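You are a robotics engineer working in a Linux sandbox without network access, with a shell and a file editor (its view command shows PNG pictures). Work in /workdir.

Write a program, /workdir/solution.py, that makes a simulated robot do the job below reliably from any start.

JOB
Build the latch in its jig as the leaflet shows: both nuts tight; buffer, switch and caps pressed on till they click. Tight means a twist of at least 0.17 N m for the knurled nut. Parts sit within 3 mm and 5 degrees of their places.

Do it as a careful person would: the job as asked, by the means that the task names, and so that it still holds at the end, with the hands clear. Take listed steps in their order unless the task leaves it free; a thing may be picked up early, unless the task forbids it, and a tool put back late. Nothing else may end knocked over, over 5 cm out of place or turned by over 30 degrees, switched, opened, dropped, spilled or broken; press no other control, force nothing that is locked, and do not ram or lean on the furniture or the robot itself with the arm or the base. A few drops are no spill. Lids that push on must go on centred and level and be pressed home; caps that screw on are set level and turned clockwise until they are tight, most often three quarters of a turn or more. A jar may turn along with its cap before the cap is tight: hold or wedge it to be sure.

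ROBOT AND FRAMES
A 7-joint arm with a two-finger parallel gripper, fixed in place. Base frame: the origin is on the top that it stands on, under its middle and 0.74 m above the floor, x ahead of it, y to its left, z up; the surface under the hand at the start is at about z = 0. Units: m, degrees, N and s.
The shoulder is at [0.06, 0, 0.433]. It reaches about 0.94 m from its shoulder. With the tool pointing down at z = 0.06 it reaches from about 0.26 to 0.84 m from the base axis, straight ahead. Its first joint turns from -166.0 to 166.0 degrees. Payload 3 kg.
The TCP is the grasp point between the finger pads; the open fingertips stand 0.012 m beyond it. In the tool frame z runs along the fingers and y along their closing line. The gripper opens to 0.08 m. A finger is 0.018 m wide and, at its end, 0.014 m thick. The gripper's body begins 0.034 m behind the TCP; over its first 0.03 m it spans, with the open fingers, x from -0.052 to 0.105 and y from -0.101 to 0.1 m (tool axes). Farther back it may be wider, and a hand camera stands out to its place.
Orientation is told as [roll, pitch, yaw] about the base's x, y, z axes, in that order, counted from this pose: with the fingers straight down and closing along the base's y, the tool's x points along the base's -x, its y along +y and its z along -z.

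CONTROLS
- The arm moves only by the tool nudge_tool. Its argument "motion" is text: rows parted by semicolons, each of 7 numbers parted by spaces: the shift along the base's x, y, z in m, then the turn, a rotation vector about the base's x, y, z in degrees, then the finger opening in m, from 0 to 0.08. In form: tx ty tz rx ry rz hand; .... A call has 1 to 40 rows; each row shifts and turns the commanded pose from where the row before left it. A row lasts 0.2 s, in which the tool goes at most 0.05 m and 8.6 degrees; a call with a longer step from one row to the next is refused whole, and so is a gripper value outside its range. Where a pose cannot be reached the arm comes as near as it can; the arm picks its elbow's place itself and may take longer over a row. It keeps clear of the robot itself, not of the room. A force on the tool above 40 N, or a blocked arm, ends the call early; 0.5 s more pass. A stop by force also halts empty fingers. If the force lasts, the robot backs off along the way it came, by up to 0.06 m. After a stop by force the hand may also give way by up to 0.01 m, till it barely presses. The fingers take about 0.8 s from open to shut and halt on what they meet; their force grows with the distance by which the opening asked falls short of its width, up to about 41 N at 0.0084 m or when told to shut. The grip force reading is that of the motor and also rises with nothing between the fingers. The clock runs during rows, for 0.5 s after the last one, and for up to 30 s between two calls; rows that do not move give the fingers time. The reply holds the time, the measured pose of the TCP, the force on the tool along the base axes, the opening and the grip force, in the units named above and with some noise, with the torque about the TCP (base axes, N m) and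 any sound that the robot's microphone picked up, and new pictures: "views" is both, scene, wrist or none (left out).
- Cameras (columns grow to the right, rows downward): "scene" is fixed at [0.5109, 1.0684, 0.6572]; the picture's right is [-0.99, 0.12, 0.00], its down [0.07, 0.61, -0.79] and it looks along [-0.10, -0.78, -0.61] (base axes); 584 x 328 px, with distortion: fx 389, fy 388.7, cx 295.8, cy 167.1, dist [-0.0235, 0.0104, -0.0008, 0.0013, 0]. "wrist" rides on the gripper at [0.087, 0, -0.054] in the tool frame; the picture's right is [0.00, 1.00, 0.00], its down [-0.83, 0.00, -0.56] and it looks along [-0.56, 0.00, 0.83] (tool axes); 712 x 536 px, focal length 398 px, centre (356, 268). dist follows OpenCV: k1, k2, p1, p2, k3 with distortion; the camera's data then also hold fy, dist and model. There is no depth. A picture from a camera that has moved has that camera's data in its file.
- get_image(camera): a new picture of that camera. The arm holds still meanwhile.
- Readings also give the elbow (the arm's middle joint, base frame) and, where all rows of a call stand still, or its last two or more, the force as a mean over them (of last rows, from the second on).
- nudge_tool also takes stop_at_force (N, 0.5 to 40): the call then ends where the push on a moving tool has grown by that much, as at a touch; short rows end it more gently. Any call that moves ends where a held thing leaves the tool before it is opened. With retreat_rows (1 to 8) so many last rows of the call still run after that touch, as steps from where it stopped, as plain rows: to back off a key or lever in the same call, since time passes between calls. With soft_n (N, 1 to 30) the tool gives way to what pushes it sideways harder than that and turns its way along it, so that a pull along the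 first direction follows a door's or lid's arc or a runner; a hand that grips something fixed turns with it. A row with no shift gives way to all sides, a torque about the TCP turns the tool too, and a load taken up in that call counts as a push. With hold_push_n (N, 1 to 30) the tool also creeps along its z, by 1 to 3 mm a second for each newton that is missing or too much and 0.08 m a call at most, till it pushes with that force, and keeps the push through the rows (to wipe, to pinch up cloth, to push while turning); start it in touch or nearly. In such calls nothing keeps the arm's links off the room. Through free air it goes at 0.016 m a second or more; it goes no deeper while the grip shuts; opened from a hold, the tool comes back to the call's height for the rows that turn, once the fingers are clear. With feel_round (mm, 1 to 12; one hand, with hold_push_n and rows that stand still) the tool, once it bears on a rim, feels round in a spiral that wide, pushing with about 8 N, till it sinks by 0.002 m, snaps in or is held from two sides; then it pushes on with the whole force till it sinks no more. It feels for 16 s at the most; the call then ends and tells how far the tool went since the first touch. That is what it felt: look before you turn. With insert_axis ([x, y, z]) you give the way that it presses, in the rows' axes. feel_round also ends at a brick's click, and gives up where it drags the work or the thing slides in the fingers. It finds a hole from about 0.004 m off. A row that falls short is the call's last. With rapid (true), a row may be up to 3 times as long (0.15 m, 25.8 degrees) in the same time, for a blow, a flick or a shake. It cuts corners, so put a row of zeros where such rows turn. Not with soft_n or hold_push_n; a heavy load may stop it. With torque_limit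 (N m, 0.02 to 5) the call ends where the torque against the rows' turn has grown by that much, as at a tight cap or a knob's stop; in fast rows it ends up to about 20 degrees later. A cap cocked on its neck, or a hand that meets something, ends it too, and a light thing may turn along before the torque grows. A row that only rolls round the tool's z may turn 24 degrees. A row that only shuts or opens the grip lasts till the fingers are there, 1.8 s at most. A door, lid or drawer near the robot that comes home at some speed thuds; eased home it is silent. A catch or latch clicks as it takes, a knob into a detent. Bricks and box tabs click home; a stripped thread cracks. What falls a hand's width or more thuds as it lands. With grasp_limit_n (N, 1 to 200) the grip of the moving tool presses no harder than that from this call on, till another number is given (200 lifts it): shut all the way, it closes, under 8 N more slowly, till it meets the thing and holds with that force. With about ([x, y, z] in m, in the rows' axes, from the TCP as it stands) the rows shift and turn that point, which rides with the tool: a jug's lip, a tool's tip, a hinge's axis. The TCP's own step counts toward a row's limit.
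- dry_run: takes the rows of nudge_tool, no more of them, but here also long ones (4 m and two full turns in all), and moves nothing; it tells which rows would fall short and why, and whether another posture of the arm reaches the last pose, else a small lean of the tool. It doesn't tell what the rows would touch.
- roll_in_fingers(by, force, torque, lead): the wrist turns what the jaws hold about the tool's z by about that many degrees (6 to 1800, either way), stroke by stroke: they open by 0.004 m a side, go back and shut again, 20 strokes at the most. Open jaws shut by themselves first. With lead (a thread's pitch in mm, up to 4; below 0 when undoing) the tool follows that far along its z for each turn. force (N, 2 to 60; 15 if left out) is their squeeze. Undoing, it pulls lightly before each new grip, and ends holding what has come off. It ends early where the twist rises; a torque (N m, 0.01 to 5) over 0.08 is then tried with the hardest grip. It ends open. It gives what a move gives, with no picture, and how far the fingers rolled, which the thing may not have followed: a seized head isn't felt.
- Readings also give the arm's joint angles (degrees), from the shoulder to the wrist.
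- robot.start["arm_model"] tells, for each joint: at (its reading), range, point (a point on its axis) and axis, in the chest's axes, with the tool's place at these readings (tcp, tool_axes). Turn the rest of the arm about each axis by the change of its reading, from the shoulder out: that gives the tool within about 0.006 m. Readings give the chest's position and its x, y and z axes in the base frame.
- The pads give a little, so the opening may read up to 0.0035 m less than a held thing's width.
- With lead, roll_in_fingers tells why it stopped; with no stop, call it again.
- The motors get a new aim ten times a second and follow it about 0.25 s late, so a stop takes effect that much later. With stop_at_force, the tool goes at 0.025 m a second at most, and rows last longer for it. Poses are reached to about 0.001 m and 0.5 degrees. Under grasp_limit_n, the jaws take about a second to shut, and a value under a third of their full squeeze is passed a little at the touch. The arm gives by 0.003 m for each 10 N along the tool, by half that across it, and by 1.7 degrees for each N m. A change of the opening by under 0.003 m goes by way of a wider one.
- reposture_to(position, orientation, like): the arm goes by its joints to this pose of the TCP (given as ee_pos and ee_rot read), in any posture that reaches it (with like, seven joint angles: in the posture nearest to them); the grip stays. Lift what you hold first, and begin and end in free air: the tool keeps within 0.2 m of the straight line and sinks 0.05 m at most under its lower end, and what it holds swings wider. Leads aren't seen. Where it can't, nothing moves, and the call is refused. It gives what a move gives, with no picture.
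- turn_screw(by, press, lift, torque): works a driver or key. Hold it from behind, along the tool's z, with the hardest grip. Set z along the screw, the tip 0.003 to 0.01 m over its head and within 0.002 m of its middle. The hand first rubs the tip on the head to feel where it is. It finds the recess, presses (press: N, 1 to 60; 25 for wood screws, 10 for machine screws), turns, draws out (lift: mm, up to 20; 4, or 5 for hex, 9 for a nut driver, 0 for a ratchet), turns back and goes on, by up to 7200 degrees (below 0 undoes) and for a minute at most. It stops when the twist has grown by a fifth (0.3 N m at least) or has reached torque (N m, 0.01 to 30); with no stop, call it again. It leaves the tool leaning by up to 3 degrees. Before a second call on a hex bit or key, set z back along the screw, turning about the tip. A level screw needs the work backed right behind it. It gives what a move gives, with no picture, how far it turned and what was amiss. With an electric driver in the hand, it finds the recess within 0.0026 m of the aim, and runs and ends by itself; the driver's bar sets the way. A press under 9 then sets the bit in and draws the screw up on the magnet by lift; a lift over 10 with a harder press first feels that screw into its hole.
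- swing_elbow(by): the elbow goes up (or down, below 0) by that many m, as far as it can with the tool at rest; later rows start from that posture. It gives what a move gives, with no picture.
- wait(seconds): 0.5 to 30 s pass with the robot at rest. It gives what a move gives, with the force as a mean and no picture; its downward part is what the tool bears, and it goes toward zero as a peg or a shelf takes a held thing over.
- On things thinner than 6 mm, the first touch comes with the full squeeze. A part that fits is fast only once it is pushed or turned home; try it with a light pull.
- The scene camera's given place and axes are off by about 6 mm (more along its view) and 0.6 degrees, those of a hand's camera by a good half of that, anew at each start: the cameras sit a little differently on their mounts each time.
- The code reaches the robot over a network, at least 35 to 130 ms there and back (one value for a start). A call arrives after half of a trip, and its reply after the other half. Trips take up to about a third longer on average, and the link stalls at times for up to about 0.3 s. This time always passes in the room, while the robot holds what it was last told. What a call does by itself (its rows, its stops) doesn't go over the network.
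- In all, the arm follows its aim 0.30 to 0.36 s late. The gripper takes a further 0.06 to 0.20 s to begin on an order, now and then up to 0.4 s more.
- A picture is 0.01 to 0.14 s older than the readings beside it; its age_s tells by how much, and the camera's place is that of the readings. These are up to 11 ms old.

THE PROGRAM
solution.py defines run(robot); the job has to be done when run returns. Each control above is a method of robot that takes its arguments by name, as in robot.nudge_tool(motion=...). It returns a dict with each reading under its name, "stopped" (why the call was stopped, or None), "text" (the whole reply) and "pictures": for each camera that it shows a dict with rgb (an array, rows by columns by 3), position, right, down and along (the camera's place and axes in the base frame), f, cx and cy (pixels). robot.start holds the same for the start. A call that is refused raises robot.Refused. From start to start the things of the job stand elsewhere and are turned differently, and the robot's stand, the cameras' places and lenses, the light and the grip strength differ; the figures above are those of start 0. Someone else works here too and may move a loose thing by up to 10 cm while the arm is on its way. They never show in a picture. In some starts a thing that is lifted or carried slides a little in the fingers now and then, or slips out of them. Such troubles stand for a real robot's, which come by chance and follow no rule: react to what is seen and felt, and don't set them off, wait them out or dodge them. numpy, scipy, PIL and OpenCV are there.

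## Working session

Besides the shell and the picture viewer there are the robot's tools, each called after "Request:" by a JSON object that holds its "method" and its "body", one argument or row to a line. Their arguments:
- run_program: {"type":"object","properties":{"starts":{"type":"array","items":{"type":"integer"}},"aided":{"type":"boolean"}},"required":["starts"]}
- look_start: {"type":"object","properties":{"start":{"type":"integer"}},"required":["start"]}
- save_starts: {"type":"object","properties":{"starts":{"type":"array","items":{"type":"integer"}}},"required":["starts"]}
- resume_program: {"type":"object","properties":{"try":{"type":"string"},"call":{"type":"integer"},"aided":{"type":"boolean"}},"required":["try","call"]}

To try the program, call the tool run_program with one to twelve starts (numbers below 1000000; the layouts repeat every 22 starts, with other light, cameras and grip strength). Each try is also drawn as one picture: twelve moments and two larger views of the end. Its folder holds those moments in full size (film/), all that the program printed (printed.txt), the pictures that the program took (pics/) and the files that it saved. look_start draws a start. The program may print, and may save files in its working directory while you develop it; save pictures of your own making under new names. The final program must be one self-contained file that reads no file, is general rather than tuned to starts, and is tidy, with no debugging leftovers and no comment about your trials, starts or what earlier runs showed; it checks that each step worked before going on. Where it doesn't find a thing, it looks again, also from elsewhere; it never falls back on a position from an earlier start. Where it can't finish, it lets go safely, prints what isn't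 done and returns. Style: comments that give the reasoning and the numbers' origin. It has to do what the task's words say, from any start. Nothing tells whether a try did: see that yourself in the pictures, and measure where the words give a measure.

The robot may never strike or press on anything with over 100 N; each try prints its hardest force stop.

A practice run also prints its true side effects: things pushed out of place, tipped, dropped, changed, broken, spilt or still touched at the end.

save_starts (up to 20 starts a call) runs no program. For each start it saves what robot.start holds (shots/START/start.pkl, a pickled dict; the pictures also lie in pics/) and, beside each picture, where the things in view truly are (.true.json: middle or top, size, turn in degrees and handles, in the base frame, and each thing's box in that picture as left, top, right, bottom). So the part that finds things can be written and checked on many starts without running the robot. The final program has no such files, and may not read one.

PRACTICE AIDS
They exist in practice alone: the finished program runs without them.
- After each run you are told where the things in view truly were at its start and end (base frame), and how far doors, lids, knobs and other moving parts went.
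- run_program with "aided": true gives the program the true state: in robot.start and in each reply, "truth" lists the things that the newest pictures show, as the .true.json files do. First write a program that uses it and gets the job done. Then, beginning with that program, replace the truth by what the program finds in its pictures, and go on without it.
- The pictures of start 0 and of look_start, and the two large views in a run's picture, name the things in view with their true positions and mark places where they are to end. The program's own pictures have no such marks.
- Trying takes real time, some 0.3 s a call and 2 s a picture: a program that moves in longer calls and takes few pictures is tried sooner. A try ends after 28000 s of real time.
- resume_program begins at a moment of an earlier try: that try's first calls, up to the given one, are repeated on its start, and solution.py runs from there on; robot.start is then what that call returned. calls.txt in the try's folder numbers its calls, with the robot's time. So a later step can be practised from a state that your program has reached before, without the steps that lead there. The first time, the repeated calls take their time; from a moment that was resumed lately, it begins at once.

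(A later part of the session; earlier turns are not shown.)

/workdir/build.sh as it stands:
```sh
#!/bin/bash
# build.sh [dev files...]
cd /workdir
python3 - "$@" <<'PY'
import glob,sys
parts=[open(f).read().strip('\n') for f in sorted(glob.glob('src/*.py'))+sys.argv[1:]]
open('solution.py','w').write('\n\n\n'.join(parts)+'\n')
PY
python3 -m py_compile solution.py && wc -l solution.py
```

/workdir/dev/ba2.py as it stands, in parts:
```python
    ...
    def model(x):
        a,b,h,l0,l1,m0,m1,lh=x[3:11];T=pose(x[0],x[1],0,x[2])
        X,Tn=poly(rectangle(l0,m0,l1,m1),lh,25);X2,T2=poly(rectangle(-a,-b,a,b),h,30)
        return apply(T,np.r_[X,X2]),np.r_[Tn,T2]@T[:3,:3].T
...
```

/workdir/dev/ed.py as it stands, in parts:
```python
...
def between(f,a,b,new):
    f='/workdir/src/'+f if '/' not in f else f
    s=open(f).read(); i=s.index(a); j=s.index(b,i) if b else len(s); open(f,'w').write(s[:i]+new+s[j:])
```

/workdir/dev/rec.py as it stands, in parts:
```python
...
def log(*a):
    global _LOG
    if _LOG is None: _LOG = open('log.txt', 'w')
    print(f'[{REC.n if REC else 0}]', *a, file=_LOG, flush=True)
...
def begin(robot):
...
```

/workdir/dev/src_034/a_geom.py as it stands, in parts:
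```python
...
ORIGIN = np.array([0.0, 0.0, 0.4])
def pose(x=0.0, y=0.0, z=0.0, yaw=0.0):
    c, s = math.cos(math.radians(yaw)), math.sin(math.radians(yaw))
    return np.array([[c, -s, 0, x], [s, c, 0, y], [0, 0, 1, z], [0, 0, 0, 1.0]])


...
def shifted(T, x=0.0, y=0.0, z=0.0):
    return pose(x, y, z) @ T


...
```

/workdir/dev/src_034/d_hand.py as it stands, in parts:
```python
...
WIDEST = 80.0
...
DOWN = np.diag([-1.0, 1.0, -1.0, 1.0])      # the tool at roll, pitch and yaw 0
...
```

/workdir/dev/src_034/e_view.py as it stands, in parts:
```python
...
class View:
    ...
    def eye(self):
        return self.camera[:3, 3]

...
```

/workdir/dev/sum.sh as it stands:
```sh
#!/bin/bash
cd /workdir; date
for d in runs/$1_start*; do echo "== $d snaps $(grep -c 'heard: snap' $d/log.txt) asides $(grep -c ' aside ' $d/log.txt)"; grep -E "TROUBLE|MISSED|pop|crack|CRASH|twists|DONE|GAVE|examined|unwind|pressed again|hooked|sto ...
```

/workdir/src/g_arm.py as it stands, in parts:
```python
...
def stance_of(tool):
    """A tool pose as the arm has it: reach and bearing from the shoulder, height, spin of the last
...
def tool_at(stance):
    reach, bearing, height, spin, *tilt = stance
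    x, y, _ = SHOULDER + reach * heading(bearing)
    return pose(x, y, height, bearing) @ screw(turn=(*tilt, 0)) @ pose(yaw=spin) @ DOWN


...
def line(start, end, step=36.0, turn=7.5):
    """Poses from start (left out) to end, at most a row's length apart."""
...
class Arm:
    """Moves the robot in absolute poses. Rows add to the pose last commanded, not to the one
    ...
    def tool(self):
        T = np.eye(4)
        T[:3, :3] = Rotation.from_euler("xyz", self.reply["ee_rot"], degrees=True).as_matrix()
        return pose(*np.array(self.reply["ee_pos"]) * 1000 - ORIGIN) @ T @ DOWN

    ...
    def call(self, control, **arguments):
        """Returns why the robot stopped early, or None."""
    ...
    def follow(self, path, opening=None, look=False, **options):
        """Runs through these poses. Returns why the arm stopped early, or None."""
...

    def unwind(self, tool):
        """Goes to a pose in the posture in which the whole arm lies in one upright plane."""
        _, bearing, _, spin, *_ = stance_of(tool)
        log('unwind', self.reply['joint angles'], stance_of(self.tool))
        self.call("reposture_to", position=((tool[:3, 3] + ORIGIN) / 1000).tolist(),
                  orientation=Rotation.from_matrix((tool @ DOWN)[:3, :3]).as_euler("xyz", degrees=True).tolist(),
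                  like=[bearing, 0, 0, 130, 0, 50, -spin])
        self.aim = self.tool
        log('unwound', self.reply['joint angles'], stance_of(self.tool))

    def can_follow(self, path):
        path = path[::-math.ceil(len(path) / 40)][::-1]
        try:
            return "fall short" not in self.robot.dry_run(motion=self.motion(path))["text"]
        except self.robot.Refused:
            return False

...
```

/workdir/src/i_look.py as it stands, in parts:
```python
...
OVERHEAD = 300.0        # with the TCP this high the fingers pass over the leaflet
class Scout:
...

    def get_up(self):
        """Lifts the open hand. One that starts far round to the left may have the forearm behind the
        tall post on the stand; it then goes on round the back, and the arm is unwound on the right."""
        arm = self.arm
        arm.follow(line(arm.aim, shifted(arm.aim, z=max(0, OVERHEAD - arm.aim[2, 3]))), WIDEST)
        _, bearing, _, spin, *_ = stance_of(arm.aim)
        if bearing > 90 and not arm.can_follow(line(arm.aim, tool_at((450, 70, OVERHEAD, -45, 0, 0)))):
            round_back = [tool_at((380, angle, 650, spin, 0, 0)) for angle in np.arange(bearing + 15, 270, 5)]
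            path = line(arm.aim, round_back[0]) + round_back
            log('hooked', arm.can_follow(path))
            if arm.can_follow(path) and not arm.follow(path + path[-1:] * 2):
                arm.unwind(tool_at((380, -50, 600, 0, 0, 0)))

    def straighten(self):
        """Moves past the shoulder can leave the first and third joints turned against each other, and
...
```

```bash
cd /workdir; python3 - <<'E'
exec(open('/workdir/dev/ed.py').read())
between('src/i_look.py','''        if bearing > 90 and not arm.can_follow''','''    def straighten(self):''','''        if bearing > 90 and not arm.can_follow(line(arm.aim, tool_at((450, 70, OVERHEAD, -45, 0, 0)))):
            round_back = [tool_at((470, angle, 450, spin, 0, 0)) for angle in np.arange(bearing, 270, 4)]
            path = line(arm.aim, round_back[0]) + round_back
            log('hooked', arm.can_follow(path))
            if arm.can_follow(path) and not arm.follow(path + path[-1:] * 2):
                arm.unwind(tool_at((320, -70, 450, 0, 0, 0)))
                arm.follow(line(arm.aim, tool_at((320, 60, 450, 0, 0, 0))))

''')
E
cat > dev/main_survey.py <<'E'
def run(robot):
    try: s=begin(robot); print(len(s.room.loose),min(t.score for t in s.room.loose))
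    except Trouble as e: print(e)
    print(open('log.txt').read()[:600])
E
./build.sh dev/rec.py dev/main_survey.py
```

```text
2288 solution.py
```

Request:
{"method": "run_program", "body": {
  "starts": [69,1015,1125,1169]
}}

```text
start 69: the program ran to its end; ended at 12 s after 7 calls; force stops 0; side effects: none; picture: runs/044_start69/film.png
truly, at the start (base frame, m): back plate middle [0.133, 0.764, 0.019], turned -87.0 degrees; forked claw middle [0.147, 0.239, 0.005], turned -65.0 degrees; pawl middle [0.014, 0.233, 0.014], turned 120.0 degrees; flanged bush middle [0.01, 0.662, 0.01], turned -176.0 degrees; coil spring middle [0.335, 0.354, 0.004], turned -68.0 degrees; spacer sleeve middle [0.103, 0.623, 0.01], turned 18.0 degrees; flanged bush middle [0.228, 0.644, 0.01], turned 56.0 degrees; coil spring middle [0.049, 0.548, 0.004], turned 116.0 degrees; spacer sleeve middle [0.349, 0.569, 0.01], turned -11.0 degrees; cover plate middle [0.287, 0.474, 0.01], turned 91.0 degrees; release lever middle [0.097, 0.374, 0.011], turned 152.0 degrees; rubber buffer middle [0.046, 0.497, 0.008], turned -35.0 degrees; sensor switch middle [0.053, 0.633, 0.008], turned 178.0 degrees; knurled nut middle [-0.085, 0.379, 0.008], turned 147.0 degrees; push cap middle [-0.031, 0.527, 0.007], turned -102.0 degrees; knurled nut middle [0.422, 0.119, 0.008], turned 55.0 degrees
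truly, at the end (base frame, m): back plate middle [0.133, 0.764, 0.019], turned -87.0 degrees; forked claw middle [0.147, 0.239, 0.005], turned -65.0 degrees; pawl middle [0.014, 0.233, 0.014], turned 120.0 degrees; flanged bush middle [0.01, 0.662, 0.01], turned -176.0 degrees; coil spring middle [0.335, 0.354, 0.004], turned -68.0 degrees; spacer sleeve middle [0.103, 0.623, 0.01], turned 18.0 degrees; flanged bush middle [0.228, 0.644, 0.01], turned 56.0 degrees; coil spring middle [0.049, 0.548, 0.004], turned 116.0 degrees; spacer sleeve middle [0.349, 0.569, 0.01], turned -11.0 degrees; cover plate middle [0.287, 0.474, 0.01], turned 91.0 degrees; release lever middle [0.097, 0.374, 0.011], turned 152.0 degrees; rubber buffer middle [0.046, 0.497, 0.008], turned -35.0 degrees; sensor switch middle [0.053, 0.633, 0.008], turned 178.0 degrees; knurled nut middle [-0.085, 0.379, 0.008], turned 147.0 degrees; push cap middle [-0.031, 0.527, 0.007], turned -102.0 degrees; knurled nut middle [0.422, 0.119, 0.008], turned 55.0 degrees
the robot refused a move: it found no way there; nothing moved
[3] hooked True
[6] unwind [163.6, -91.8, 59.1, 123.9, 73.0, 116.4, 68.0] [ 469.99  -91.12  449.7  -120.68    0.05    0.09]
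[7] refused reposture_to it found no way there; nothing moved

start 1015: the program ran to its end; ended at 13 s after 7 calls; force stops 0; side effects: none; picture: runs/044_start1015/film.png
truly, at the start (base frame, m): back plate middle [0.133, 0.764, 0.019], turned -87.0 degrees; forked claw middle [0.147, 0.239, 0.005], turned -65.0 degrees; pawl middle [0.014, 0.233, 0.014], turned 120.0 degrees; flanged bush middle [0.01, 0.662, 0.01], turned -176.0 degrees; coil spring middle [0.335, 0.354, 0.004], turned -68.0 degrees; spacer sleeve middle [0.103, 0.623, 0.01], turned 18.0 degrees; flanged bush middle [0.228, 0.644, 0.01], turned 56.0 degrees; coil spring middle [0.049, 0.548, 0.004], turned 116.0 degrees; spacer sleeve middle [0.349, 0.569, 0.01], turned -11.0 degrees; cover plate middle [0.287, 0.474, 0.01], turned 91.0 degrees; release lever middle [0.097, 0.374, 0.011], turned 152.0 degrees; rubber buffer middle [0.046, 0.497, 0.008], turned -35.0 degrees; sensor switch middle [0.053, 0.633, 0.008], turned 178.0 degrees; knurled nut middle [-0.085, 0.379, 0.008], turned 147.0 degrees; push cap middle [-0.031, 0.527, 0.007], turned -102.0 degrees; knurled nut middle [0.422, 0.119, 0.008], turned 55.0 degrees
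truly, at the end (base frame, m): back plate middle [0.133, 0.764, 0.019], turned -87.0 degrees; forked claw middle [0.147, 0.239, 0.005], turned -65.0 degrees; pawl middle [0.014, 0.233, 0.014], turned 120.0 degrees; flanged bush middle [0.01, 0.662, 0.01], turned -176.0 degrees; coil spring middle [0.335, 0.354, 0.004], turned -68.0 degrees; spacer sleeve middle [0.103, 0.623, 0.01], turned 18.0 degrees; flanged bush middle [0.228, 0.644, 0.01], turned 56.0 degrees; coil spring middle [0.049, 0.548, 0.004], turned 116.0 degrees; spacer sleeve middle [0.349, 0.569, 0.01], turned -11.0 degrees; cover plate middle [0.287, 0.474, 0.01], turned 91.0 degrees; release lever middle [0.097, 0.374, 0.011], turned 152.0 degrees; rubber buffer middle [0.046, 0.497, 0.008], turned -35.0 degrees; sensor switch middle [0.053, 0.633, 0.008], turned 178.0 degrees; knurled nut middle [-0.085, 0.379, 0.008], turned 147.0 degrees; push cap middle [-0.031, 0.527, 0.007], turned -102.0 degrees; knurled nut middle [0.422, 0.119, 0.008], turned 55.0 degrees
the robot refused a move: it found no way there; nothing moved
[3] hooked True
[6] unwind [162.8, -90.6, 59.5, 124.3, 72.1, 115.0, 62.5] [ 468.55  -93.01  451.1  -114.89   -0.17   -0.14]
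[7] refused reposture_to it found no way there; nothing moved

start 1125: the program ran to its end; ended at 70 s after 39 calls; force stops 0; side effects: none; picture: runs/044_start1125/film.png
truly, at the start (base frame, m): back plate middle [0.133, 0.764, 0.019], turned -87.0 degrees; forked claw middle [0.147, 0.239, 0.005], turned -65.0 degrees; pawl middle [0.014, 0.233, 0.014], turned 120.0 degrees; flanged bush middle [0.01, 0.662, 0.01], turned -176.0 degrees; coil spring middle [0.335, 0.354, 0.004], turned -68.0 degrees; spacer sleeve middle [0.103, 0.623, 0.01], turned 18.0 degrees; flanged bush middle [0.228, 0.644, 0.01], turned 56.0 degrees; coil spring middle [0.049, 0.548, 0.004], turned 116.0 degrees; spacer sleeve middle [0.349, 0.569, 0.01], turned -11.0 degrees; cover plate middle [0.287, 0.474, 0.01], turned 91.0 degrees; release lever middle [0.097, 0.374, 0.011], turned 152.0 degrees; rubber buffer middle [0.046, 0.497, 0.008], turned -35.0 degrees; sensor switch middle [0.053, 0.633, 0.008], turned 178.0 degrees; knurled nut middle [-0.085, 0.379, 0.008], turned 147.0 degrees; push cap middle [-0.031, 0.527, 0.007], turned -102.0 degrees; knurled nut middle [0.422, 0.119, 0.008], turned 55.0 degrees
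truly, at the end (base frame, m): back plate middle [0.133, 0.764, 0.019], turned -87.0 degrees; forked claw middle [0.147, 0.239, 0.005], turned -65.0 degrees; pawl middle [0.014, 0.233, 0.014], turned 120.0 degrees; flanged bush middle [0.01, 0.662, 0.01], turned -176.0 degrees; spacer sleeve middle [0.103, 0.623, 0.01], turned 18.0 degrees; flanged bush middle [0.228, 0.644, 0.01], turned 56.0 degrees; coil spring middle [0.049, 0.548, 0.004], turned 116.0 degrees; spacer sleeve middle [0.349, 0.569, 0.01], turned -11.0 degrees; cover plate middle [0.287, 0.474, 0.01], turned 91.0 degrees; release lever middle [0.097, 0.374, 0.011], turned 152.0 degrees; rubber buffer middle [0.046, 0.497, 0.008], turned -35.0 degrees; sensor switch middle [0.053, 0.633, 0.008], turned 178.0 degrees; knurled nut middle [-0.085, 0.379, 0.008], turned 147.0 degrees; push cap middle [-0.031, 0.527, 0.007], turned -102.0 degrees; push cap middle [0.144, 0.643, 0.007], turned 177.0 degrees; leaflet middle [0.497, 0.489, 0.133], turned -96.0 degrees
17 0.7082050113677978
[3] hooked False
[7] unwind [-25.6, 52.8, 108.0, 144.0, -53.8, 69.7, -200.3] [ 420.53   77.91  350.2  -119.81    0.09   -0.05]
[8] unwound [75.4, -15.4, 2.4, 148.5, 0.8, 46.9, -0.6] [420.22  77.84 349.9   -0.04   0.     0.  ]
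[39] jig [179.58 499.6   -0.  ] -90.05732685935546 [-1.96  0.17  0.5 ] [-0.05  0.1   0.16]
[39] [('spacer sleeve', [103.0, 623.0], 0.92), ('push cap', [144.0, 643.0], 0.9), ('release lever', [96.0, 373.0], 0.9), ('pawl', [14.0, 232.0], 0.82), ('push cap', [-31.0, 526.0], 0.86), ('knurled nut', [-86.0, 377.0], 0.71), ('cover plate', [286.0, 474.0], 0.85), ('coil spring', [

start 1169: the program ran to its end; ended at 57 s after 33 calls; force stops 0; side effects: none; picture: runs/044_start1169/film.png
truly, at the start (base frame, m): back plate middle [0.133, 0.764, 0.019], turned -87.0 degrees; forked claw middle [0.147, 0.239, 0.005], turned -65.0 degrees; pawl middle [0.014, 0.233, 0.014], turned 120.0 degrees; flanged bush middle [0.01, 0.662, 0.01], turned -176.0 degrees; coil spring middle [0.335, 0.354, 0.004], turned -68.0 degrees; spacer sleeve middle [0.103, 0.623, 0.01], turned 18.0 degrees; flanged bush middle [0.228, 0.644, 0.01], turned 56.0 degrees; coil spring middle [0.049, 0.548, 0.004], turned 116.0 degrees; spacer sleeve middle [0.349, 0.569, 0.01], turned -11.0 degrees; cover plate middle [0.287, 0.474, 0.01], turned 91.0 degrees; release lever middle [0.097, 0.374, 0.011], turned 152.0 degrees; rubber buffer middle [0.046, 0.497, 0.008], turned -35.0 degrees; sensor switch middle [0.053, 0.633, 0.008], turned 178.0 degrees; knurled nut middle [-0.085, 0.379, 0.008], turned 147.0 degrees; push cap middle [-0.031, 0.527, 0.007], turned -102.0 degrees; knurled nut middle [0.422, 0.119, 0.008], turned 55.0 degrees
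truly, at the end (base frame, m): back plate middle [0.133, 0.764, 0.019], turned -87.0 degrees; forked claw middle [0.147, 0.239, 0.005], turned -65.0 degrees; flanged bush middle [0.01, 0.662, 0.01], turned -176.0 degrees; coil spring middle [0.335, 0.354, 0.004], turned -68.0 degrees; spacer sleeve middle [0.103, 0.623, 0.01], turned 18.0 degrees; flanged bush middle [0.228, 0.644, 0.01], turned 56.0 degrees; coil spring middle [0.049, 0.548, 0.004], turned 116.0 degrees; spacer sleeve middle [0.349, 0.569, 0.01], turned -11.0 degrees; cover plate middle [0.287, 0.474, 0.01], turned 91.0 degrees; release lever middle [0.097, 0.374, 0.011], turned 152.0 degrees; rubber buffer middle [0.046, 0.497, 0.008], turned -35.0 degrees; sensor switch middle [0.053, 0.633, 0.008], turned 178.0 degrees; knurled nut middle [-0.085, 0.379, 0.008], turned 147.0 degrees; push cap middle [-0.031, 0.527, 0.007], turned -102.0 degrees; knurled nut middle [0.422, 0.119, 0.008], turned 55.0 degrees; push cap middle [0.144, 0.643, 0.007], turned 177.0 degrees
17 0.7573697506779372
[33] jig [179.76 500.21   0.  ] -89.92373868775294 [0.95 1.1  3.91] [-0.16  0.46  0.18]
[33] [('push cap', [144.0, 643.0], 0.9), ('flanged bush', [228.0, 645.0], 0.84), ('coil spring', [49.0, 548.0], 0.91), ('rubber buffer', [46.0, 497.0], 0.93), ('release lever', [96.0, 374.0], 0.92), ('pawl', [14.0, 233.0], 0.85), ('push cap', [-31.0, 527.0], 0.88), ('spacer sleeve', [103.0, 623.0], 0.89), ('knurled nut', [-85.0, 379.0], 0.76), ('forked claw', [146.0, 239.0], 0.8), ('knurled nut', [422.0, 119.0], 0.79), ('cover plate', [287.0, 474.0], 0.91), ('coil spring', [335.0, 355.0], 0.88), ('spacer sl
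```

```bash
cd /workdir; cat > dev/main_x.py <<'E'
def fk(model,q):
    T=np.eye(4)
    for p,a,at,x in zip(model['point'],model['axis'],model['at'],q):
        M=np.eye(4);M[:3,:3]=Rotation.from_rotvec(np.array(a)*(x-at),degrees=True).as_matrix();M[:3,3]=np.array(p)*1000-M[:3,:3]@np.array(p)*1000;T=T@M
    E=np.eye(4);E[:3,:3]=np.array(model['tool_axes']).T;E[:3,3]=np.array(model['tcp'])*1000
    return pose(z=433)@T@E
MODEL={'at': [9.59, -49.27, 99.24, 113.01, 53.52, 68.46, 87.16], 'point': [[0.06, 0.0, 0.0], [0.06, 0.0, 0.0], [-0.1761, -0.0399, 0.2062], [-0.1982, 0.039, 0.1962], [-0.2461, 0.417, 0.1009], [-0.2461, 0.417, 0.1009], [-0.2418, 0.5049, -0.0061]], 'axis': [[0.0, 0.0, 1.0], [-0.1666, 0.986, 0.0], [-0.7472, -0.1262, 0.6525], [-0.6083, -0.2657, -0.7479], [0.0456, 0.9291, -0.3671], [-0.9988, 0.049, 0.0], [0.0, 0.0001, -1.0]], 'tcp': [-0.2418, 0.5049, -0.1061], 'tool_axes': [[-1.0, -0.0006, 0.0], [-0.0006, 1.0, 0.0001], [0.0, 0.0001, -1.0]]}
def run(robot):
    robot.start=dict(robot.start); robot.start['pictures']=robot.get_image(camera='wrist')['pictures']
    arm=Arm(robot)
    def go(tool,like=None):
        try:
            arm.call("reposture_to", position=((tool[:3, 3] + ORIGIN) / 1000).tolist(),
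                  orientation=Rotation.from_matrix((tool @ DOWN)[:3, :3]).as_euler("xyz", degrees=True).tolist(),**({'like':like} if like else {}))
            arm.aim=arm.tool;print('ok',tool[:3,3],like,arm.reply['joint angles'],arm.reply['time']);return True
        except Trouble as e: print('no',tool[:3,3],like,e)
    print(fk(MODEL,[0,-20,0,40,0,-20,0]),fk(MODEL,[0,-30,0,60,0,-30,0]))
    r,b,z,spin,*_=stance_of(arm.aim)
    q=[60,-30,100,60,0,-30,0];U=fk(MODEL,q)
    if not go(U,q):
        rb=[tool_at((470,a,450,spin,0,0)) for a in np.arange(b,180,4)]
        arm.follow(line(arm.aim,rb[0])+rb+rb[-1:]*2);print(arm.reply['joint angles'])
        go(U,q) or go(U)
    if not go(tool_at((320,60,450,0,0,0)),[60,0,0,130,0,50,0]):
        q=[60,-30,0,60,0,-30,0];go(fk(MODEL,q),q)
        go(tool_at((320,60,450,0,0,0)),[60,0,0,130,0,50,0])
E
./build.sh dev/rec.py dev/main_x.py
```

```text
2310 solution.py
```

Request:
{"method": "resume_program", "body": {
  "try": "034_start69",
  "call": 1
}}

```text
start 69: the program ran to its end; ended at 12 s after 3 calls; force stops 0; side effects: none; picture: runs/045_start69/film.png
truly, at the start (base frame, m): back plate middle [0.133, 0.764, 0.019], turned -87.0 degrees; forked claw middle [0.147, 0.239, 0.005], turned -65.0 degrees; pawl middle [0.014, 0.233, 0.014], turned 120.0 degrees; flanged bush middle [0.01, 0.662, 0.01], turned -176.0 degrees; coil spring middle [0.335, 0.354, 0.004], turned -68.0 degrees; spacer sleeve middle [0.103, 0.623, 0.01], turned 18.0 degrees; flanged bush middle [0.228, 0.644, 0.01], turned 56.0 degrees; coil spring middle [0.049, 0.548, 0.004], turned 116.0 degrees; spacer sleeve middle [0.349, 0.569, 0.01], turned -11.0 degrees; cover plate middle [0.287, 0.474, 0.01],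 turned 91.0 degrees; release lever middle [0.097, 0.374, 0.011], turned 152.0 degrees; rubber buffer middle [0.046, 0.497, 0.008], turned -35.0 degrees; sensor switch middle [0.053, 0.633, 0.008], turned 178.0 degrees; knurled nut middle [-0.085, 0.379, 0.008], turned 147.0 degrees; push cap middle [-0.031, 0.527, 0.007], turned -102.0 degrees; knurled nut middle [0.422, 0.119, 0.008], turned 55.0 degrees
truly, at the end (base frame, m): back plate middle [0.133, 0.764, 0.019], turned -87.0 degrees; forked claw middle [0.147, 0.239, 0.005], turned -65.0 degrees; pawl middle [0.014, 0.233, 0.014], turned 120.0 degrees; flanged bush middle [0.01, 0.662, 0.01], turned -176.0 degrees; coil spring middle [0.335, 0.354, 0.004], turned -68.0 degrees; spacer sleeve middle [0.103, 0.623, 0.01], turned 18.0 degrees; flanged bush middle [0.228, 0.644, 0.01], turned 56.0 degrees; coil spring middle [0.049, 0.548, 0.004], turned 116.0 degrees; spacer sleeve middle [0.349, 0.569, 0.01], turned -11.0 degrees; cover plate middle [0.287, 0.474, 0.01], turned 91.0 degrees; release lever middle [0.097, 0.374, 0.011], turned 152.0 degrees; rubber buffer middle [0.046, 0.497, 0.008], turned -35.0 degrees; sensor switch middle [0.053, 0.633, 0.008], turned 178.0 degrees; knurled nut middle [-0.085, 0.379, 0.008], turned 147.0 degrees; push cap middle [-0.031, 0.527, 0.007], turned -102.0 degrees; knurled nut middle [0.422, 0.119, 0.008], turned 55.0 degrees
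[[   1.      0.     -0.     -4.77]
 [  -0.      1.      0.     -0.04]
 [   0.     -0.      1.   1354.27]
 [   0.      0.      0.      1.  ]] [[   1.      0.     -0.      5.97]
 [  -0.      1.      0.     -0.03]
 [   0.     -0.      1.   1328.79]
 [   0.      0.      0.      1.  ]]
ok [-512.92 -202.3  1093.43] [60, -30, 100, 60, 0, -30, 0] [60.2, -30.6, 98.6, 59.8, 0.1, -29.8, 1.2] 6.6
ok [220.   277.13 450.  ] [60, 0, 0, 130, 0, 50, 0] [60.2, -43.2, -0.2, 154.5, -0.3, 68.6, 0.2] 12.0
```

```bash
cd /workdir; python3 - <<'E'
s=open('dev/main_x.py').read();i=s.index("    print(fk(MODEL")
s=s[:i]+'''    U=pose(20,-20,1330,30)
    for T,q in ((U,None),(pose(-150,-100,1280,30),None),(pose(-300,-100,1200,30),None)):
        if go(T,q): break
    go(tool_at((380,60,450,0,0,0)),[60,0,0,130,0,50,0])
'''
open('dev/main_x.py','w').write(s)
E
./build.sh dev/rec.py dev/main_x.py
```

```text
2304 solution.py
```

Request:
{"method": "resume_program", "body": {
  "try": "034_start69",
  "call": 1
}}

```text
start 69: the program ran to its end; ended at 10 s after 3 calls; force stops 0; side effects: none; picture: runs/046_start69/film.png
truly, at the start (base frame, m): back plate middle [0.133, 0.764, 0.019], turned -87.0 degrees; forked claw middle [0.147, 0.239, 0.005], turned -65.0 degrees; pawl middle [0.014, 0.233, 0.014], turned 120.0 degrees; flanged bush middle [0.01, 0.662, 0.01], turned -176.0 degrees; coil spring middle [0.335, 0.354, 0.004], turned -68.0 degrees; spacer sleeve middle [0.103, 0.623, 0.01], turned 18.0 degrees; flanged bush middle [0.228, 0.644, 0.01], turned 56.0 degrees; coil spring middle [0.049, 0.548, 0.004], turned 116.0 degrees; spacer sleeve middle [0.349, 0.569, 0.01], turned -11.0 degrees; cover plate middle [0.287, 0.474, 0.01], turned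 91.0 degrees; release lever middle [0.097, 0.374, 0.011], turned 152.0 degrees; rubber buffer middle [0.046, 0.497, 0.008], turned -35.0 degrees; sensor switch middle [0.053, 0.633, 0.008], turned 178.0 degrees; knurled nut middle [-0.085, 0.379, 0.008], turned 147.0 degrees; push cap middle [-0.031, 0.527, 0.007], turned -102.0 degrees; knurled nut middle [0.422, 0.119, 0.008], turned 55.0 degrees
truly, at the end (base frame, m): back plate middle [0.133, 0.764, 0.019], turned -87.0 degrees; forked claw middle [0.147, 0.239, 0.005], turned -65.0 degrees; pawl middle [0.014, 0.233, 0.014], turned 120.0 degrees; flanged bush middle [0.01, 0.662, 0.01], turned -176.0 degrees; coil spring middle [0.335, 0.354, 0.004], turned -68.0 degrees; spacer sleeve middle [0.103, 0.623, 0.01], turned 18.0 degrees; flanged bush middle [0.228, 0.644, 0.01], turned 56.0 degrees; coil spring middle [0.049, 0.548, 0.004], turned 116.0 degrees; spacer sleeve middle [0.349, 0.569, 0.01], turned -11.0 degrees; cover plate middle [0.287, 0.474, 0.01], turned 91.0 degrees; release lever middle [0.097, 0.374, 0.011], turned 152.0 degrees; rubber buffer middle [0.046, 0.497, 0.008], turned -35.0 degrees; sensor switch middle [0.053, 0.633, 0.008], turned 178.0 degrees; knurled nut middle [-0.085, 0.379, 0.008], turned 147.0 degrees; push cap middle [-0.031, 0.527, 0.007], turned -102.0 degrees; knurled nut middle [0.422, 0.119, 0.008], turned 55.0 degrees
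ok [  20.  -20. 1330.] None [30.8, -28.5, 0.6, 58.7, 0.2, -30.2, -1.5] 6.4
ok [250.   329.09 450.  ] [60, 0, 0, 130, 0, 50, 0] [58.4, -30.7, 1.5, 146.0, 0.7, 64.7, -0.6] 10.4
```

Request:
{"method": "resume_program", "body": {
  "try": "040_start1015",
  "call": 1
}}

```text
start 1015: the program ran to its end; ended at 12 s after 4 calls; force stops 0; side effects: none; picture: runs/047_start1015/film.png
truly, at the start (base frame, m): back plate middle [0.133, 0.764, 0.019], turned -87.0 degrees; forked claw middle [0.147, 0.239, 0.005], turned -65.0 degrees; pawl middle [0.014, 0.233, 0.014], turned 120.0 degrees; flanged bush middle [0.01, 0.662, 0.01], turned -176.0 degrees; coil spring middle [0.335, 0.354, 0.004], turned -68.0 degrees; spacer sleeve middle [0.103, 0.623, 0.01], turned 18.0 degrees; flanged bush middle [0.228, 0.644, 0.01], turned 56.0 degrees; coil spring middle [0.049, 0.548, 0.004], turned 116.0 degrees; spacer sleeve middle [0.349, 0.569, 0.01], turned -11.0 degrees; cover plate middle [0.287, 0.474, 0.01], turned 91.0 degrees; release lever middle [0.097, 0.374, 0.011], turned 152.0 degrees; rubber buffer middle [0.046, 0.497, 0.008], turned -35.0 degrees; sensor switch middle [0.053, 0.633, 0.008], turned 178.0 degrees; knurled nut middle [-0.085, 0.379, 0.008], turned 147.0 degrees; push cap middle [-0.031, 0.527, 0.007], turned -102.0 degrees; knurled nut middle [0.422, 0.119, 0.008], turned 55.0 degrees
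truly, at the end (base frame, m): back plate middle [0.133, 0.764, 0.019], turned -87.0 degrees; forked claw middle [0.147, 0.239, 0.005], turned -65.0 degrees; pawl middle [0.014, 0.233, 0.014], turned 120.0 degrees; flanged bush middle [0.01, 0.662, 0.01], turned -176.0 degrees; coil spring middle [0.335, 0.354, 0.004], turned -68.0 degrees; spacer sleeve middle [0.103, 0.623, 0.01], turned 18.0 degrees; flanged bush middle [0.228, 0.644, 0.01], turned 56.0 degrees; coil spring middle [0.049, 0.548, 0.004], turned 116.0 degrees; spacer sleeve middle [0.349, 0.569, 0.01], turned -11.0 degrees; cover plate middle [0.287, 0.474, 0.01], turned 91.0 degrees; release lever middle [0.097, 0.374, 0.011], turned 152.0 degrees; rubber buffer middle [0.046, 0.497, 0.008], turned -35.0 degrees; sensor switch middle [0.053, 0.633, 0.008], turned 178.0 degrees; knurled nut middle [-0.085, 0.379, 0.008], turned 147.0 degrees; push cap middle [-0.031, 0.527, 0.007], turned -102.0 degrees; knurled nut middle [0.422, 0.119, 0.008], turned 55.0 degrees
no [  20.  -20. 1330.] None the robot refused a move: it found no way there; nothing moved
ok [-150. -100. 1280.] None [20.7, -53.7, -5.3, 74.7, -11.4, -21.4, 23.0] 8.4
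ok [250.   329.09 450.  ] [60, 0, 0, 130, 0, 50, 0] [58.2, -30.9, 1.6, 146.2, 0.9, 64.6, -0.7] 12.2
```

```bash
cd /workdir; python3 - <<'E'
exec(open('/workdir/dev/ed.py').read())
between('src/i_look.py','''    def get_up(self):''','''    def straighten(self):''','''    def get_up(self):
        """Lifts the open hand. If it starts far round to the left, the forearm may be hooked behind the
        tall post on the stand; it comes free by pointing straight up, leaning back as far as need be."""
        arm = self.arm
        arm.follow(line(arm.aim, shifted(arm.aim, z=max(0, OVERHEAD - arm.aim[2, 3]))), WIDEST)
        _, bearing, _, spin, *_ = stance_of(arm.aim)
        if bearing > 90 and not arm.can_follow(line(arm.aim, tool_at((450, 70, OVERHEAD, spin, 0, 0)))):
            for place in ((20, -20, 1330), (-150, -100, 1280), (-300, -100, 1200), (-450, -150, 1100)):
                if arm.reposture(pose(*place, 30)) and arm.unwind(tool_at((380, 60, 450, 0, 0, 0))):
                    break

''')
between('src/g_arm.py','''    def unwind(self, tool):''','''    def can_follow''','''    def reposture(self, tool, **options):
        """Goes to a pose by the joints, if the robot finds a way there. Returns whether it did."""
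        log('reposture', self.reply['joint angles'], stance_of(self.tool))
        try:
            self.call("reposture_to", position=((tool[:3, 3] + ORIGIN) / 1000).tolist(),
                      orientation=Rotation.from_matrix((tool @ DOWN)[:3, :3]).as_euler("xyz", degrees=True).tolist(), **options)
        except Trouble:
            return False
        self.aim = self.tool
        log('unwound', self.reply['joint angles'], stance_of(self.tool))
        return True

    def unwind(self, tool):
        """Goes to a pose in the posture in which the whole arm lies in one upright plane."""
        _, bearing, _, spin, *_ = stance_of(tool)
        return self.reposture(tool, like=[bearing, 0, 0, 130, 0, 50, -spin])

''')
E
sed -i 's/|unwind|/|reposture|gave way|/' dev/sum.sh; ./build.sh dev/rec.py dev/main_mech.py
```

```text
2297 solution.py
```

Request:
{"method": "run_program", "body": {
  "starts": [69,63,1015,71,72,73,74,75]
}}

```text
start 69: the program ran to its end; ended at 1522 s after 683 calls; force stops 0; side effects: none; picture: runs/048_start69/film.png
truly, at the start (base frame, m): back plate middle [0.133, 0.764, 0.019], turned -87.0 degrees; forked claw middle [0.147, 0.239, 0.005], turned -65.0 degrees; pawl middle [0.014, 0.233, 0.014], turned 120.0 degrees; flanged bush middle [0.01, 0.662, 0.01], turned -176.0 degrees; coil spring middle [0.335, 0.354, 0.004], turned -68.0 degrees; spacer sleeve middle [0.103, 0.623, 0.01], turned 18.0 degrees; flanged bush middle [0.228, 0.644, 0.01], turned 56.0 degrees; coil spring middle [0.049, 0.548, 0.004], turned 116.0 degrees; spacer sleeve middle [0.349, 0.569, 0.01], turned -11.0 degrees; cover plate middle [0.287, 0.474, 0.01], turned 91.0 degrees; release lever middle [0.097, 0.374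, 0.011], turned 152.0 degrees; rubber buffer middle [0.046, 0.497, 0.008], turned -35.0 degrees; sensor switch middle [0.053, 0.633, 0.008], turned 178.0 degrees; knurled nut middle [-0.085, 0.379, 0.008], turned 147.0 degrees; push cap middle [-0.031, 0.527, 0.007], turned -102.0 degrees; knurled nut middle [0.422, 0.119, 0.008], turned 55.0 degrees
truly, at the end (base frame, m): back plate middle [0.18, 0.5, 0.039], turned -90.0 degrees; forked claw middle [0.174, 0.516, 0.029], turned -90.0 degrees; pawl middle [0.181, 0.474, 0.039], turned -90.0 degrees; cover plate middle [0.18, 0.5, 0.053], turned -91.0 degrees; release lever middle [0.194, 0.464, 0.056], turned -89.0 degrees; knurled nut middle [0.167, 0.44, 0.053], turned 85.0 degrees; push cap middle [0.186, 0.47, 0.057], turned -152.0 degrees; knurled nut middle [0.189, 0.561, 0.053], turned 87.0 degrees; push cap middle [0.182, 0.528, 0.054], turned 146.0 degrees; leaflet middle [0.497, 0.489, 0.133], turned -96.0 degrees

start 63: the program ran to its end; ended at 1033 s after 542 calls; force stops 0; side effects: none; picture: runs/048_start63/film.png
truly, at the start (base frame, m): back plate middle [0.773, 0.267, 0.019], turned -116.0 degrees; forked claw middle [0.222, -0.088, 0.005], turned 23.0 degrees; pawl middle [0.433, 0.253, 0.014], turned 143.0 degrees; flanged bush middle [0.669, 0.153, 0.01], turned -4.0 degrees; coil spring middle [0.321, 0.163, 0.004], turned 165.0 degrees; spacer sleeve middle [0.844, 0.119, 0.01], turned -30.0 degrees; flanged bush middle [0.57, 0.375, 0.01], turned -95.0 degrees; coil spring middle [0.583, 0.01, 0.004], turned 150.0 degrees; spacer sleeve middle [0.673, 0.326, 0.01], turned 169.0 degrees; cover plate middle [0.45, -0.009, 0.01], turned -157.0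 degrees; release lever middle [0.332, -0.146, 0.011], turned 162.0 degrees; rubber buffer middle [0.642, 0.273, 0.008], turned 87.0 degrees; sensor switch middle [0.652, 0.442, 0.008], turned 124.0 degrees; knurled nut middle [0.372, 0.064, 0.008], turned 32.0 degrees; push cap middle [0.726, 0.329, 0.007], turned -136.0 degrees; knurled nut middle [0.324, -0.055, 0.008], turned -172.0 degrees
truly, at the end (base frame, m): back plate middle [0.552, 0.155, 0.039], turned -135.0 degrees; forked claw middle [0.559, 0.171, 0.029], turned -136.0 degrees; pawl middle [0.534, 0.137, 0.039], turned -137.0 degrees; cover plate middle [0.552, 0.156, 0.053], turned -135.0 degrees; release lever middle [0.535, 0.12, 0.056], turned -136.0 degrees; knurled nut middle [0.5, 0.123, 0.053], turned 9.0 degrees; push cap middle [0.573, 0.174, 0.054], turned -166.0 degrees; knurled nut middle [0.601, 0.192, 0.053], turned -172.0 degrees; push cap middle [0.535, 0.13, 0.057], turned -174.0 degrees; leaflet middle [0.685, -0.143, 0.133], turned -151.0 degrees

start 1015: the program ran to its end; ended at 371 s after 169 calls; force stops 0; side effects: none; picture: runs/048_start1015/film.png
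truly, at the start (base frame, m): back plate middle [0.133, 0.764, 0.019], turned -87.0 degrees; forked claw middle [0.147, 0.239, 0.005], turned -65.0 degrees; pawl middle [0.014, 0.233, 0.014], turned 120.0 degrees; flanged bush middle [0.01, 0.662, 0.01], turned -176.0 degrees; coil spring middle [0.335, 0.354, 0.004], turned -68.0 degrees; spacer sleeve middle [0.103, 0.623, 0.01], turned 18.0 degrees; flanged bush middle [0.228, 0.644, 0.01], turned 56.0 degrees; coil spring middle [0.049, 0.548, 0.004], turned 116.0 degrees; spacer sleeve middle [0.349, 0.569, 0.01], turned -11.0 degrees; cover plate middle [0.287, 0.474, 0.01], turned 91.0 degrees; release lever middle [0.097, 0.374, 0.011], turned 152.0 degrees; rubber buffer middle [0.046, 0.497, 0.008], turned -35.0 degrees; sensor switch middle [0.053, 0.633, 0.008], turned 178.0 degrees; knurled nut middle [-0.085, 0.379, 0.008], turned 147.0 degrees; push cap middle [-0.031, 0.527, 0.007], turned -102.0 degrees; knurled nut middle [0.422, 0.119, 0.008], turned 55.0 degrees
truly, at the end (base frame, m): back plate middle [0.18, 0.5, 0.039], turned -90.0 degrees; forked claw middle [0.133, 0.167, 0.005], turned -74.0 degrees; pawl middle [0.014, 0.233, 0.014], turned 120.0 degrees; flanged bush middle [0.182, 0.529, 0.033], turned 129.0 degrees; coil spring middle [0.335, 0.354, 0.004], turned -68.0 degrees; spacer sleeve middle [0.103, 0.623, 0.01], turned 18.0 degrees; flanged bush middle [0.186, 0.471, 0.033], turned 96.0 degrees; coil spring middle [0.049, 0.548, 0.004], turned 116.0 degrees; spacer sleeve middle [0.349, 0.569, 0.01], turned -11.0 degrees; cover plate middle [0.287, 0.474, 0.01], turned 91.0 degrees; release lever middle [0.097, 0.374, 0.011], turned 152.0 degrees; rubber buffer middle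 [0.197, 0.504, 0.031], turned 126.0 degrees; sensor switch middle [0.163, 0.557, 0.031], turned 90.0 degrees; knurled nut middle [-0.085, 0.379, 0.008], turned 147.0 degrees; push cap middle [-0.031, 0.527, 0.007], turned -102.0 degrees; knurled nut middle [0.422, 0.119, 0.008], turned 55.0 degrees
gave up the forked claw cannot be reached

start 71: the program ran to its end; ended at 1095 s after 622 calls; force stops 0; side effects: none; picture: runs/048_start71/film.png
truly, at the start (base frame, m): back plate middle [0.352, -0.227, 0.019], turned 117.0 degrees; forked claw middle [0.477, -0.365, 0.005], turned -111.0 degrees; pawl middle [0.83, -0.226, 0.014], turned -124.0 degrees; flanged bush middle [0.301, -0.008, 0.01], turned 87.0 degrees; coil spring middle [0.708, -0.06, 0.004], turned 34.0 degrees; spacer sleeve middle [0.324, -0.084, 0.01], turned 64.0 degrees; flanged bush middle [0.61, -0.034, 0.01], turned 109.0 degrees; coil spring middle [0.575, -0.33, 0.004], turned -48.0 degrees; spacer sleeve middle [0.354, 0.03, 0.01], turned -180.0 degrees; cover plate middle [0.665, -0.247, 0.01], turned -109.0 degrees; release lever middle [0.673, -0.466, 0.011], turned 117.0 degrees; sensor switch middle [0.392, 0.145, 0.008], turned 34.0 degrees; knurled nut middle [0.815, -0.364, 0.008], turned 132.0 degrees; push cap middle [0.382, -0.134, 0.007], turned 45.0 degrees; knurled nut middle [0.791, -0.288, 0.008], turned 42.0 degrees; push cap middle [0.549, -0.014, 0.007], turned -154.0 degrees
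truly, at the end (base frame, m): back plate middle [0.516, -0.12, 0.039], turned -45.0 degrees; forked claw middle [0.5, -0.113, 0.029], turned -45.0 degrees; pawl middle [0.535, -0.137, 0.039], turned -45.0 degrees; cover plate middle [0.516, -0.12, 0.053], turned -45.0 degrees; release lever middle [0.551, -0.136, 0.056], turned -46.0 degrees; knurled nut middle [0.479, -0.07, 0.053], turned 130.0 degrees; push cap middle [0.541, -0.137, 0.057], turned 20.0 degrees; knurled nut middle [0.549, -0.172, 0.053], turned 26.0 degrees; push cap middle [0.498, -0.099, 0.054], turned 176.0 degrees; leaflet middle [0.757, 0.086, 0.133], turned -45.0 degrees

start 72: the program ran to its end; ended at 1242 s after 617 calls; force stops 0; side effects: none; picture: runs/048_start72/film.png
truly, at the start (base frame, m): back plate middle [0.694, 0.25, 0.019], turned 18.0 degrees; forked claw middle [0.299, 0.073, 0.005], turned 11.0 degrees; pawl middle [0.305, 0.241, 0.014], turned 24.0 degrees; flanged bush middle [0.525, 0.387, 0.01], turned 88.0 degrees; coil spring middle [0.297, -0.25, 0.004], turned 8.0 degrees; spacer sleeve middle [0.403, 0.141, 0.01], turned -166.0 degrees; flanged bush middle [0.55, 0.323, 0.01], turned -36.0 degrees; coil spring middle [0.437, -0.257, 0.004], turned 7.0 degrees; spacer sleeve middle [0.553, 0.212, 0.01], turned -143.0 degrees; cover plate middle [0.345, -0.107, 0.01], turned 41.0 degrees; release lever middle [0.279, -0.322, 0.011], turned -32.0 degrees; rubber buffer middle [0.531, 0.009, 0.008], turned -163.0 degrees; sensor switch middle [0.348, 0.111, 0.008], turned -88.0 degrees; knurled nut middle [0.44, -0.175, 0.008], turned -99.0 degrees; push cap middle [0.478, 0.289, 0.007], turned -98.0 degrees; knurled nut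 middle [0.166, -0.225, 0.008], turned -179.0 degrees
truly, at the end (base frame, m): back plate middle [0.481, 0.085, 0.039], turned -135.0 degrees; forked claw middle [0.488, 0.1, 0.029], turned -135.0 degrees; pawl middle [0.463, 0.066, 0.039], turned -135.0 degrees; cover plate middle [0.48, 0.085, 0.053], turned -135.0 degrees; release lever middle [0.464, 0.049, 0.056], turned -136.0 degrees; sensor switch middle [0.508, 0.136, 0.031], turned -136.0 degrees; knurled nut middle [0.53, 0.121, 0.053], turned -84.0 degrees; push cap middle [0.502, 0.103, 0.054], turned 7.0 degrees; knurled nut middle [0.429, 0.051, 0.053], turned 144.0 degrees; push cap middle [0.464, 0.059, 0.057], turned -93.0 degrees; leaflet middle [0.731, -0.083, 0.133], turned -140.0 degrees

start 73: the program ran to its end; ended at 1319 s after 652 calls; force stops 0; side effects: none; picture: runs/048_start73/film.png
truly, at the start (base frame, m): back plate middle [0.713, 0.46, 0.019], turned -75.0 degrees; forked claw middle [0.595, 0.099, 0.005], turned -91.0 degrees; pawl middle [0.414, -0.02, 0.014], turned 92.0 degrees; flanged bush middle [0.286, 0.178, 0.01], turned -139.0 degrees; coil spring middle [0.182, -0.154, 0.004], turned 57.0 degrees; spacer sleeve middle [0.786, 0.248, 0.01], turned -87.0 degrees; flanged bush middle [0.509, 0.312, 0.01], turned -147.0 degrees; coil spring middle [0.424, -0.158, 0.004], turned -152.0 degrees; spacer sleeve middle [0.382, 0.191, 0.01], turned 29.0 degrees; cover plate middle [0.304, -0.039, 0.01], turned -37.0 degrees; release lever middle [0.218, 0.144, 0.011], turned -159.0 degrees; rubber buffer middle [0.45, 0.235, 0.008], turned -87.0 degrees; sensor switch middle [0.392, 0.445, 0.008], turned 101.0 degrees; knurled nut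 middle [0.201, -0.052, 0.008], turned 113.0 degrees; push cap middle [0.291, 0.253, 0.007], turned 78.0 degrees; knurled nut middle [0.329, 0.149, 0.008], turned -56.0 degrees
truly, at the end (base frame, m): back plate middle [0.481, 0.155, 0.039], turned -135.0 degrees; forked claw middle [0.488, 0.17, 0.029], turned -136.0 degrees; pawl middle [0.464, 0.136, 0.039], turned -135.0 degrees; spacer sleeve middle [0.53, 0.192, 0.033], turned -73.0 degrees; cover plate middle [0.481, 0.156, 0.053], turned -135.0 degrees; release lever middle [0.465, 0.12, 0.056], turned -134.0 degrees; sensor switch middle [0.509, 0.207, 0.031], turned 44.0 degrees; knurled nut middle [0.531, 0.192, 0.053], turned 37.0 degrees; push cap middle [0.464, 0.13, 0.057], turned -51.0 degrees; knurled nut middle [0.43, 0.122, 0.053], turned -90.0 degrees; push cap middle [0.502, 0.174, 0.054], turned -6.0 degrees; leaflet middle [0.704, -0.042, 0.133], turned -138.0 degrees

start 74: the program ran to its end; ended at 1030 s after 555 calls; force stops 0; side effects: none; picture: runs/048_start74/film.png
truly, at the start (base frame, m): back plate middle [0.723, 0.157, 0.019], turned -106.0 degrees; forked claw middle [0.341, 0.237, 0.005], turned -15.0 degrees; pawl middle [0.297, -0.161, 0.014], turned 143.0 degrees; flanged bush middle [0.599, 0.088, 0.01], turned -163.0 degrees; coil spring middle [0.399, 0.168, 0.004], turned -25.0 degrees; spacer sleeve middle [0.46, 0.161, 0.01], turned 165.0 degrees; flanged bush middle [0.65, 0.233, 0.01], turned 106.0 degrees; coil spring middle [0.528, -0.045, 0.004], turned 139.0 degrees; spacer sleeve middle [0.56, 0.357, 0.01], turned -146.0 degrees; cover plate middle [0.437, -0.059, 0.01], turned 146.0 degrees; release lever middle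 [0.188, -0.111, 0.011], turned -177.0 degrees; rubber buffer middle [0.692, 0.258, 0.008], turned 128.0 degrees; sensor switch middle [0.596, 0.278, 0.008], turned -49.0 degrees; knurled nut middle [0.329, -0.089, 0.008], turned 14.0 degrees; push cap middle [0.63, 0.059, 0.007], turned -95.0 degrees; knurled nut middle [0.183, -0.283, 0.008], turned 34.0 degrees
truly, at the end (base frame, m): back plate middle [0.481, 0.085, 0.039], turned -135.0 degrees; forked claw middle [0.488, 0.1, 0.029], turned -134.0 degrees; pawl middle [0.463, 0.065, 0.039], turned -136.0 degrees; cover plate middle [0.481, 0.085, 0.053], turned -135.0 degrees; release lever middle [0.464, 0.049, 0.056], turned -135.0 degrees; knurled nut middle [0.429, 0.051, 0.053], turned 10.0 degrees; push cap middle [0.502, 0.103, 0.054], turned -124.0 degrees; knurled nut middle [0.53, 0.122, 0.053], turned 89.0 degrees; push cap middle [0.464, 0.059, 0.057], turned 101.0 degrees; leaflet middle [0.615, -0.202, 0.133], turned -143.0 degrees

start 75: the program ran to its end; ended at 1016 s after 548 calls; force stops 0; side effects: none; picture: runs/048_start75/film.png
truly, at the start (base frame, m): back plate middle [0.743, 0.23, 0.019], turned 112.0 degrees; forked claw middle [0.365, 0.067, 0.005], turned 82.0 degrees; pawl middle [0.252, 0.053, 0.014], turned 123.0 degrees; flanged bush middle [0.467, 0.262, 0.01], turned 15.0 degrees; coil spring middle [0.461, -0.187, 0.004], turned 132.0 degrees; spacer sleeve middle [0.486, 0.215, 0.01], turned 174.0 degrees; flanged bush middle [0.543, 0.355, 0.01], turned -168.0 degrees; coil spring middle [0.28, 0.244, 0.004], turned -171.0 degrees; spacer sleeve middle [0.835, 0.297, 0.01], turned -98.0 degrees; cover plate middle [0.447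, -0.032, 0.01], turned 125.0 degrees; release lever middle [0.273, -0.132, 0.011], turned -6.0 degrees; rubber buffer middle [0.637, 0.05, 0.008], turned -163.0 degrees; sensor switch middle [0.81, 0.379, 0.008], turned -63.0 degrees; knurled nut middle [0.411, 0.241, 0.008], turned 115.0 degrees; push cap middle [0.599, 0.002, 0.007], turned 129.0 degrees; knurled nut middle [0.233, -0.204, 0.008], turned -6.0 degrees
truly, at the end (base frame, m): back plate middle [0.551, 0.156, 0.039], turned -135.0 degrees; forked claw middle [0.559, 0.171, 0.029], turned -135.0 degrees; pawl middle [0.534, 0.137, 0.039], turned -135.0 degrees; spacer sleeve middle [0.601, 0.192, 0.033], turned -117.0 degrees; cover plate middle [0.552, 0.156, 0.053], turned -135.0 degrees; release lever middle [0.536, 0.12, 0.056], turned -134.0 degrees; sensor switch middle [0.579, 0.207, 0.031], turned -135.0 degrees; knurled nut middle [0.601, 0.192, 0.053], turned 70.0 degrees; push cap middle [0.573, 0.174, 0.054], turned 158.0 degrees; knurled nut middle [0.5, 0.123, 0.053], turned 32.0 degrees; push cap middle [0.534, 0.13, 0.057], turned 74.0 degrees; leaflet middle [0.762, -0.041, 0.133], turned -138.0 degrees
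```

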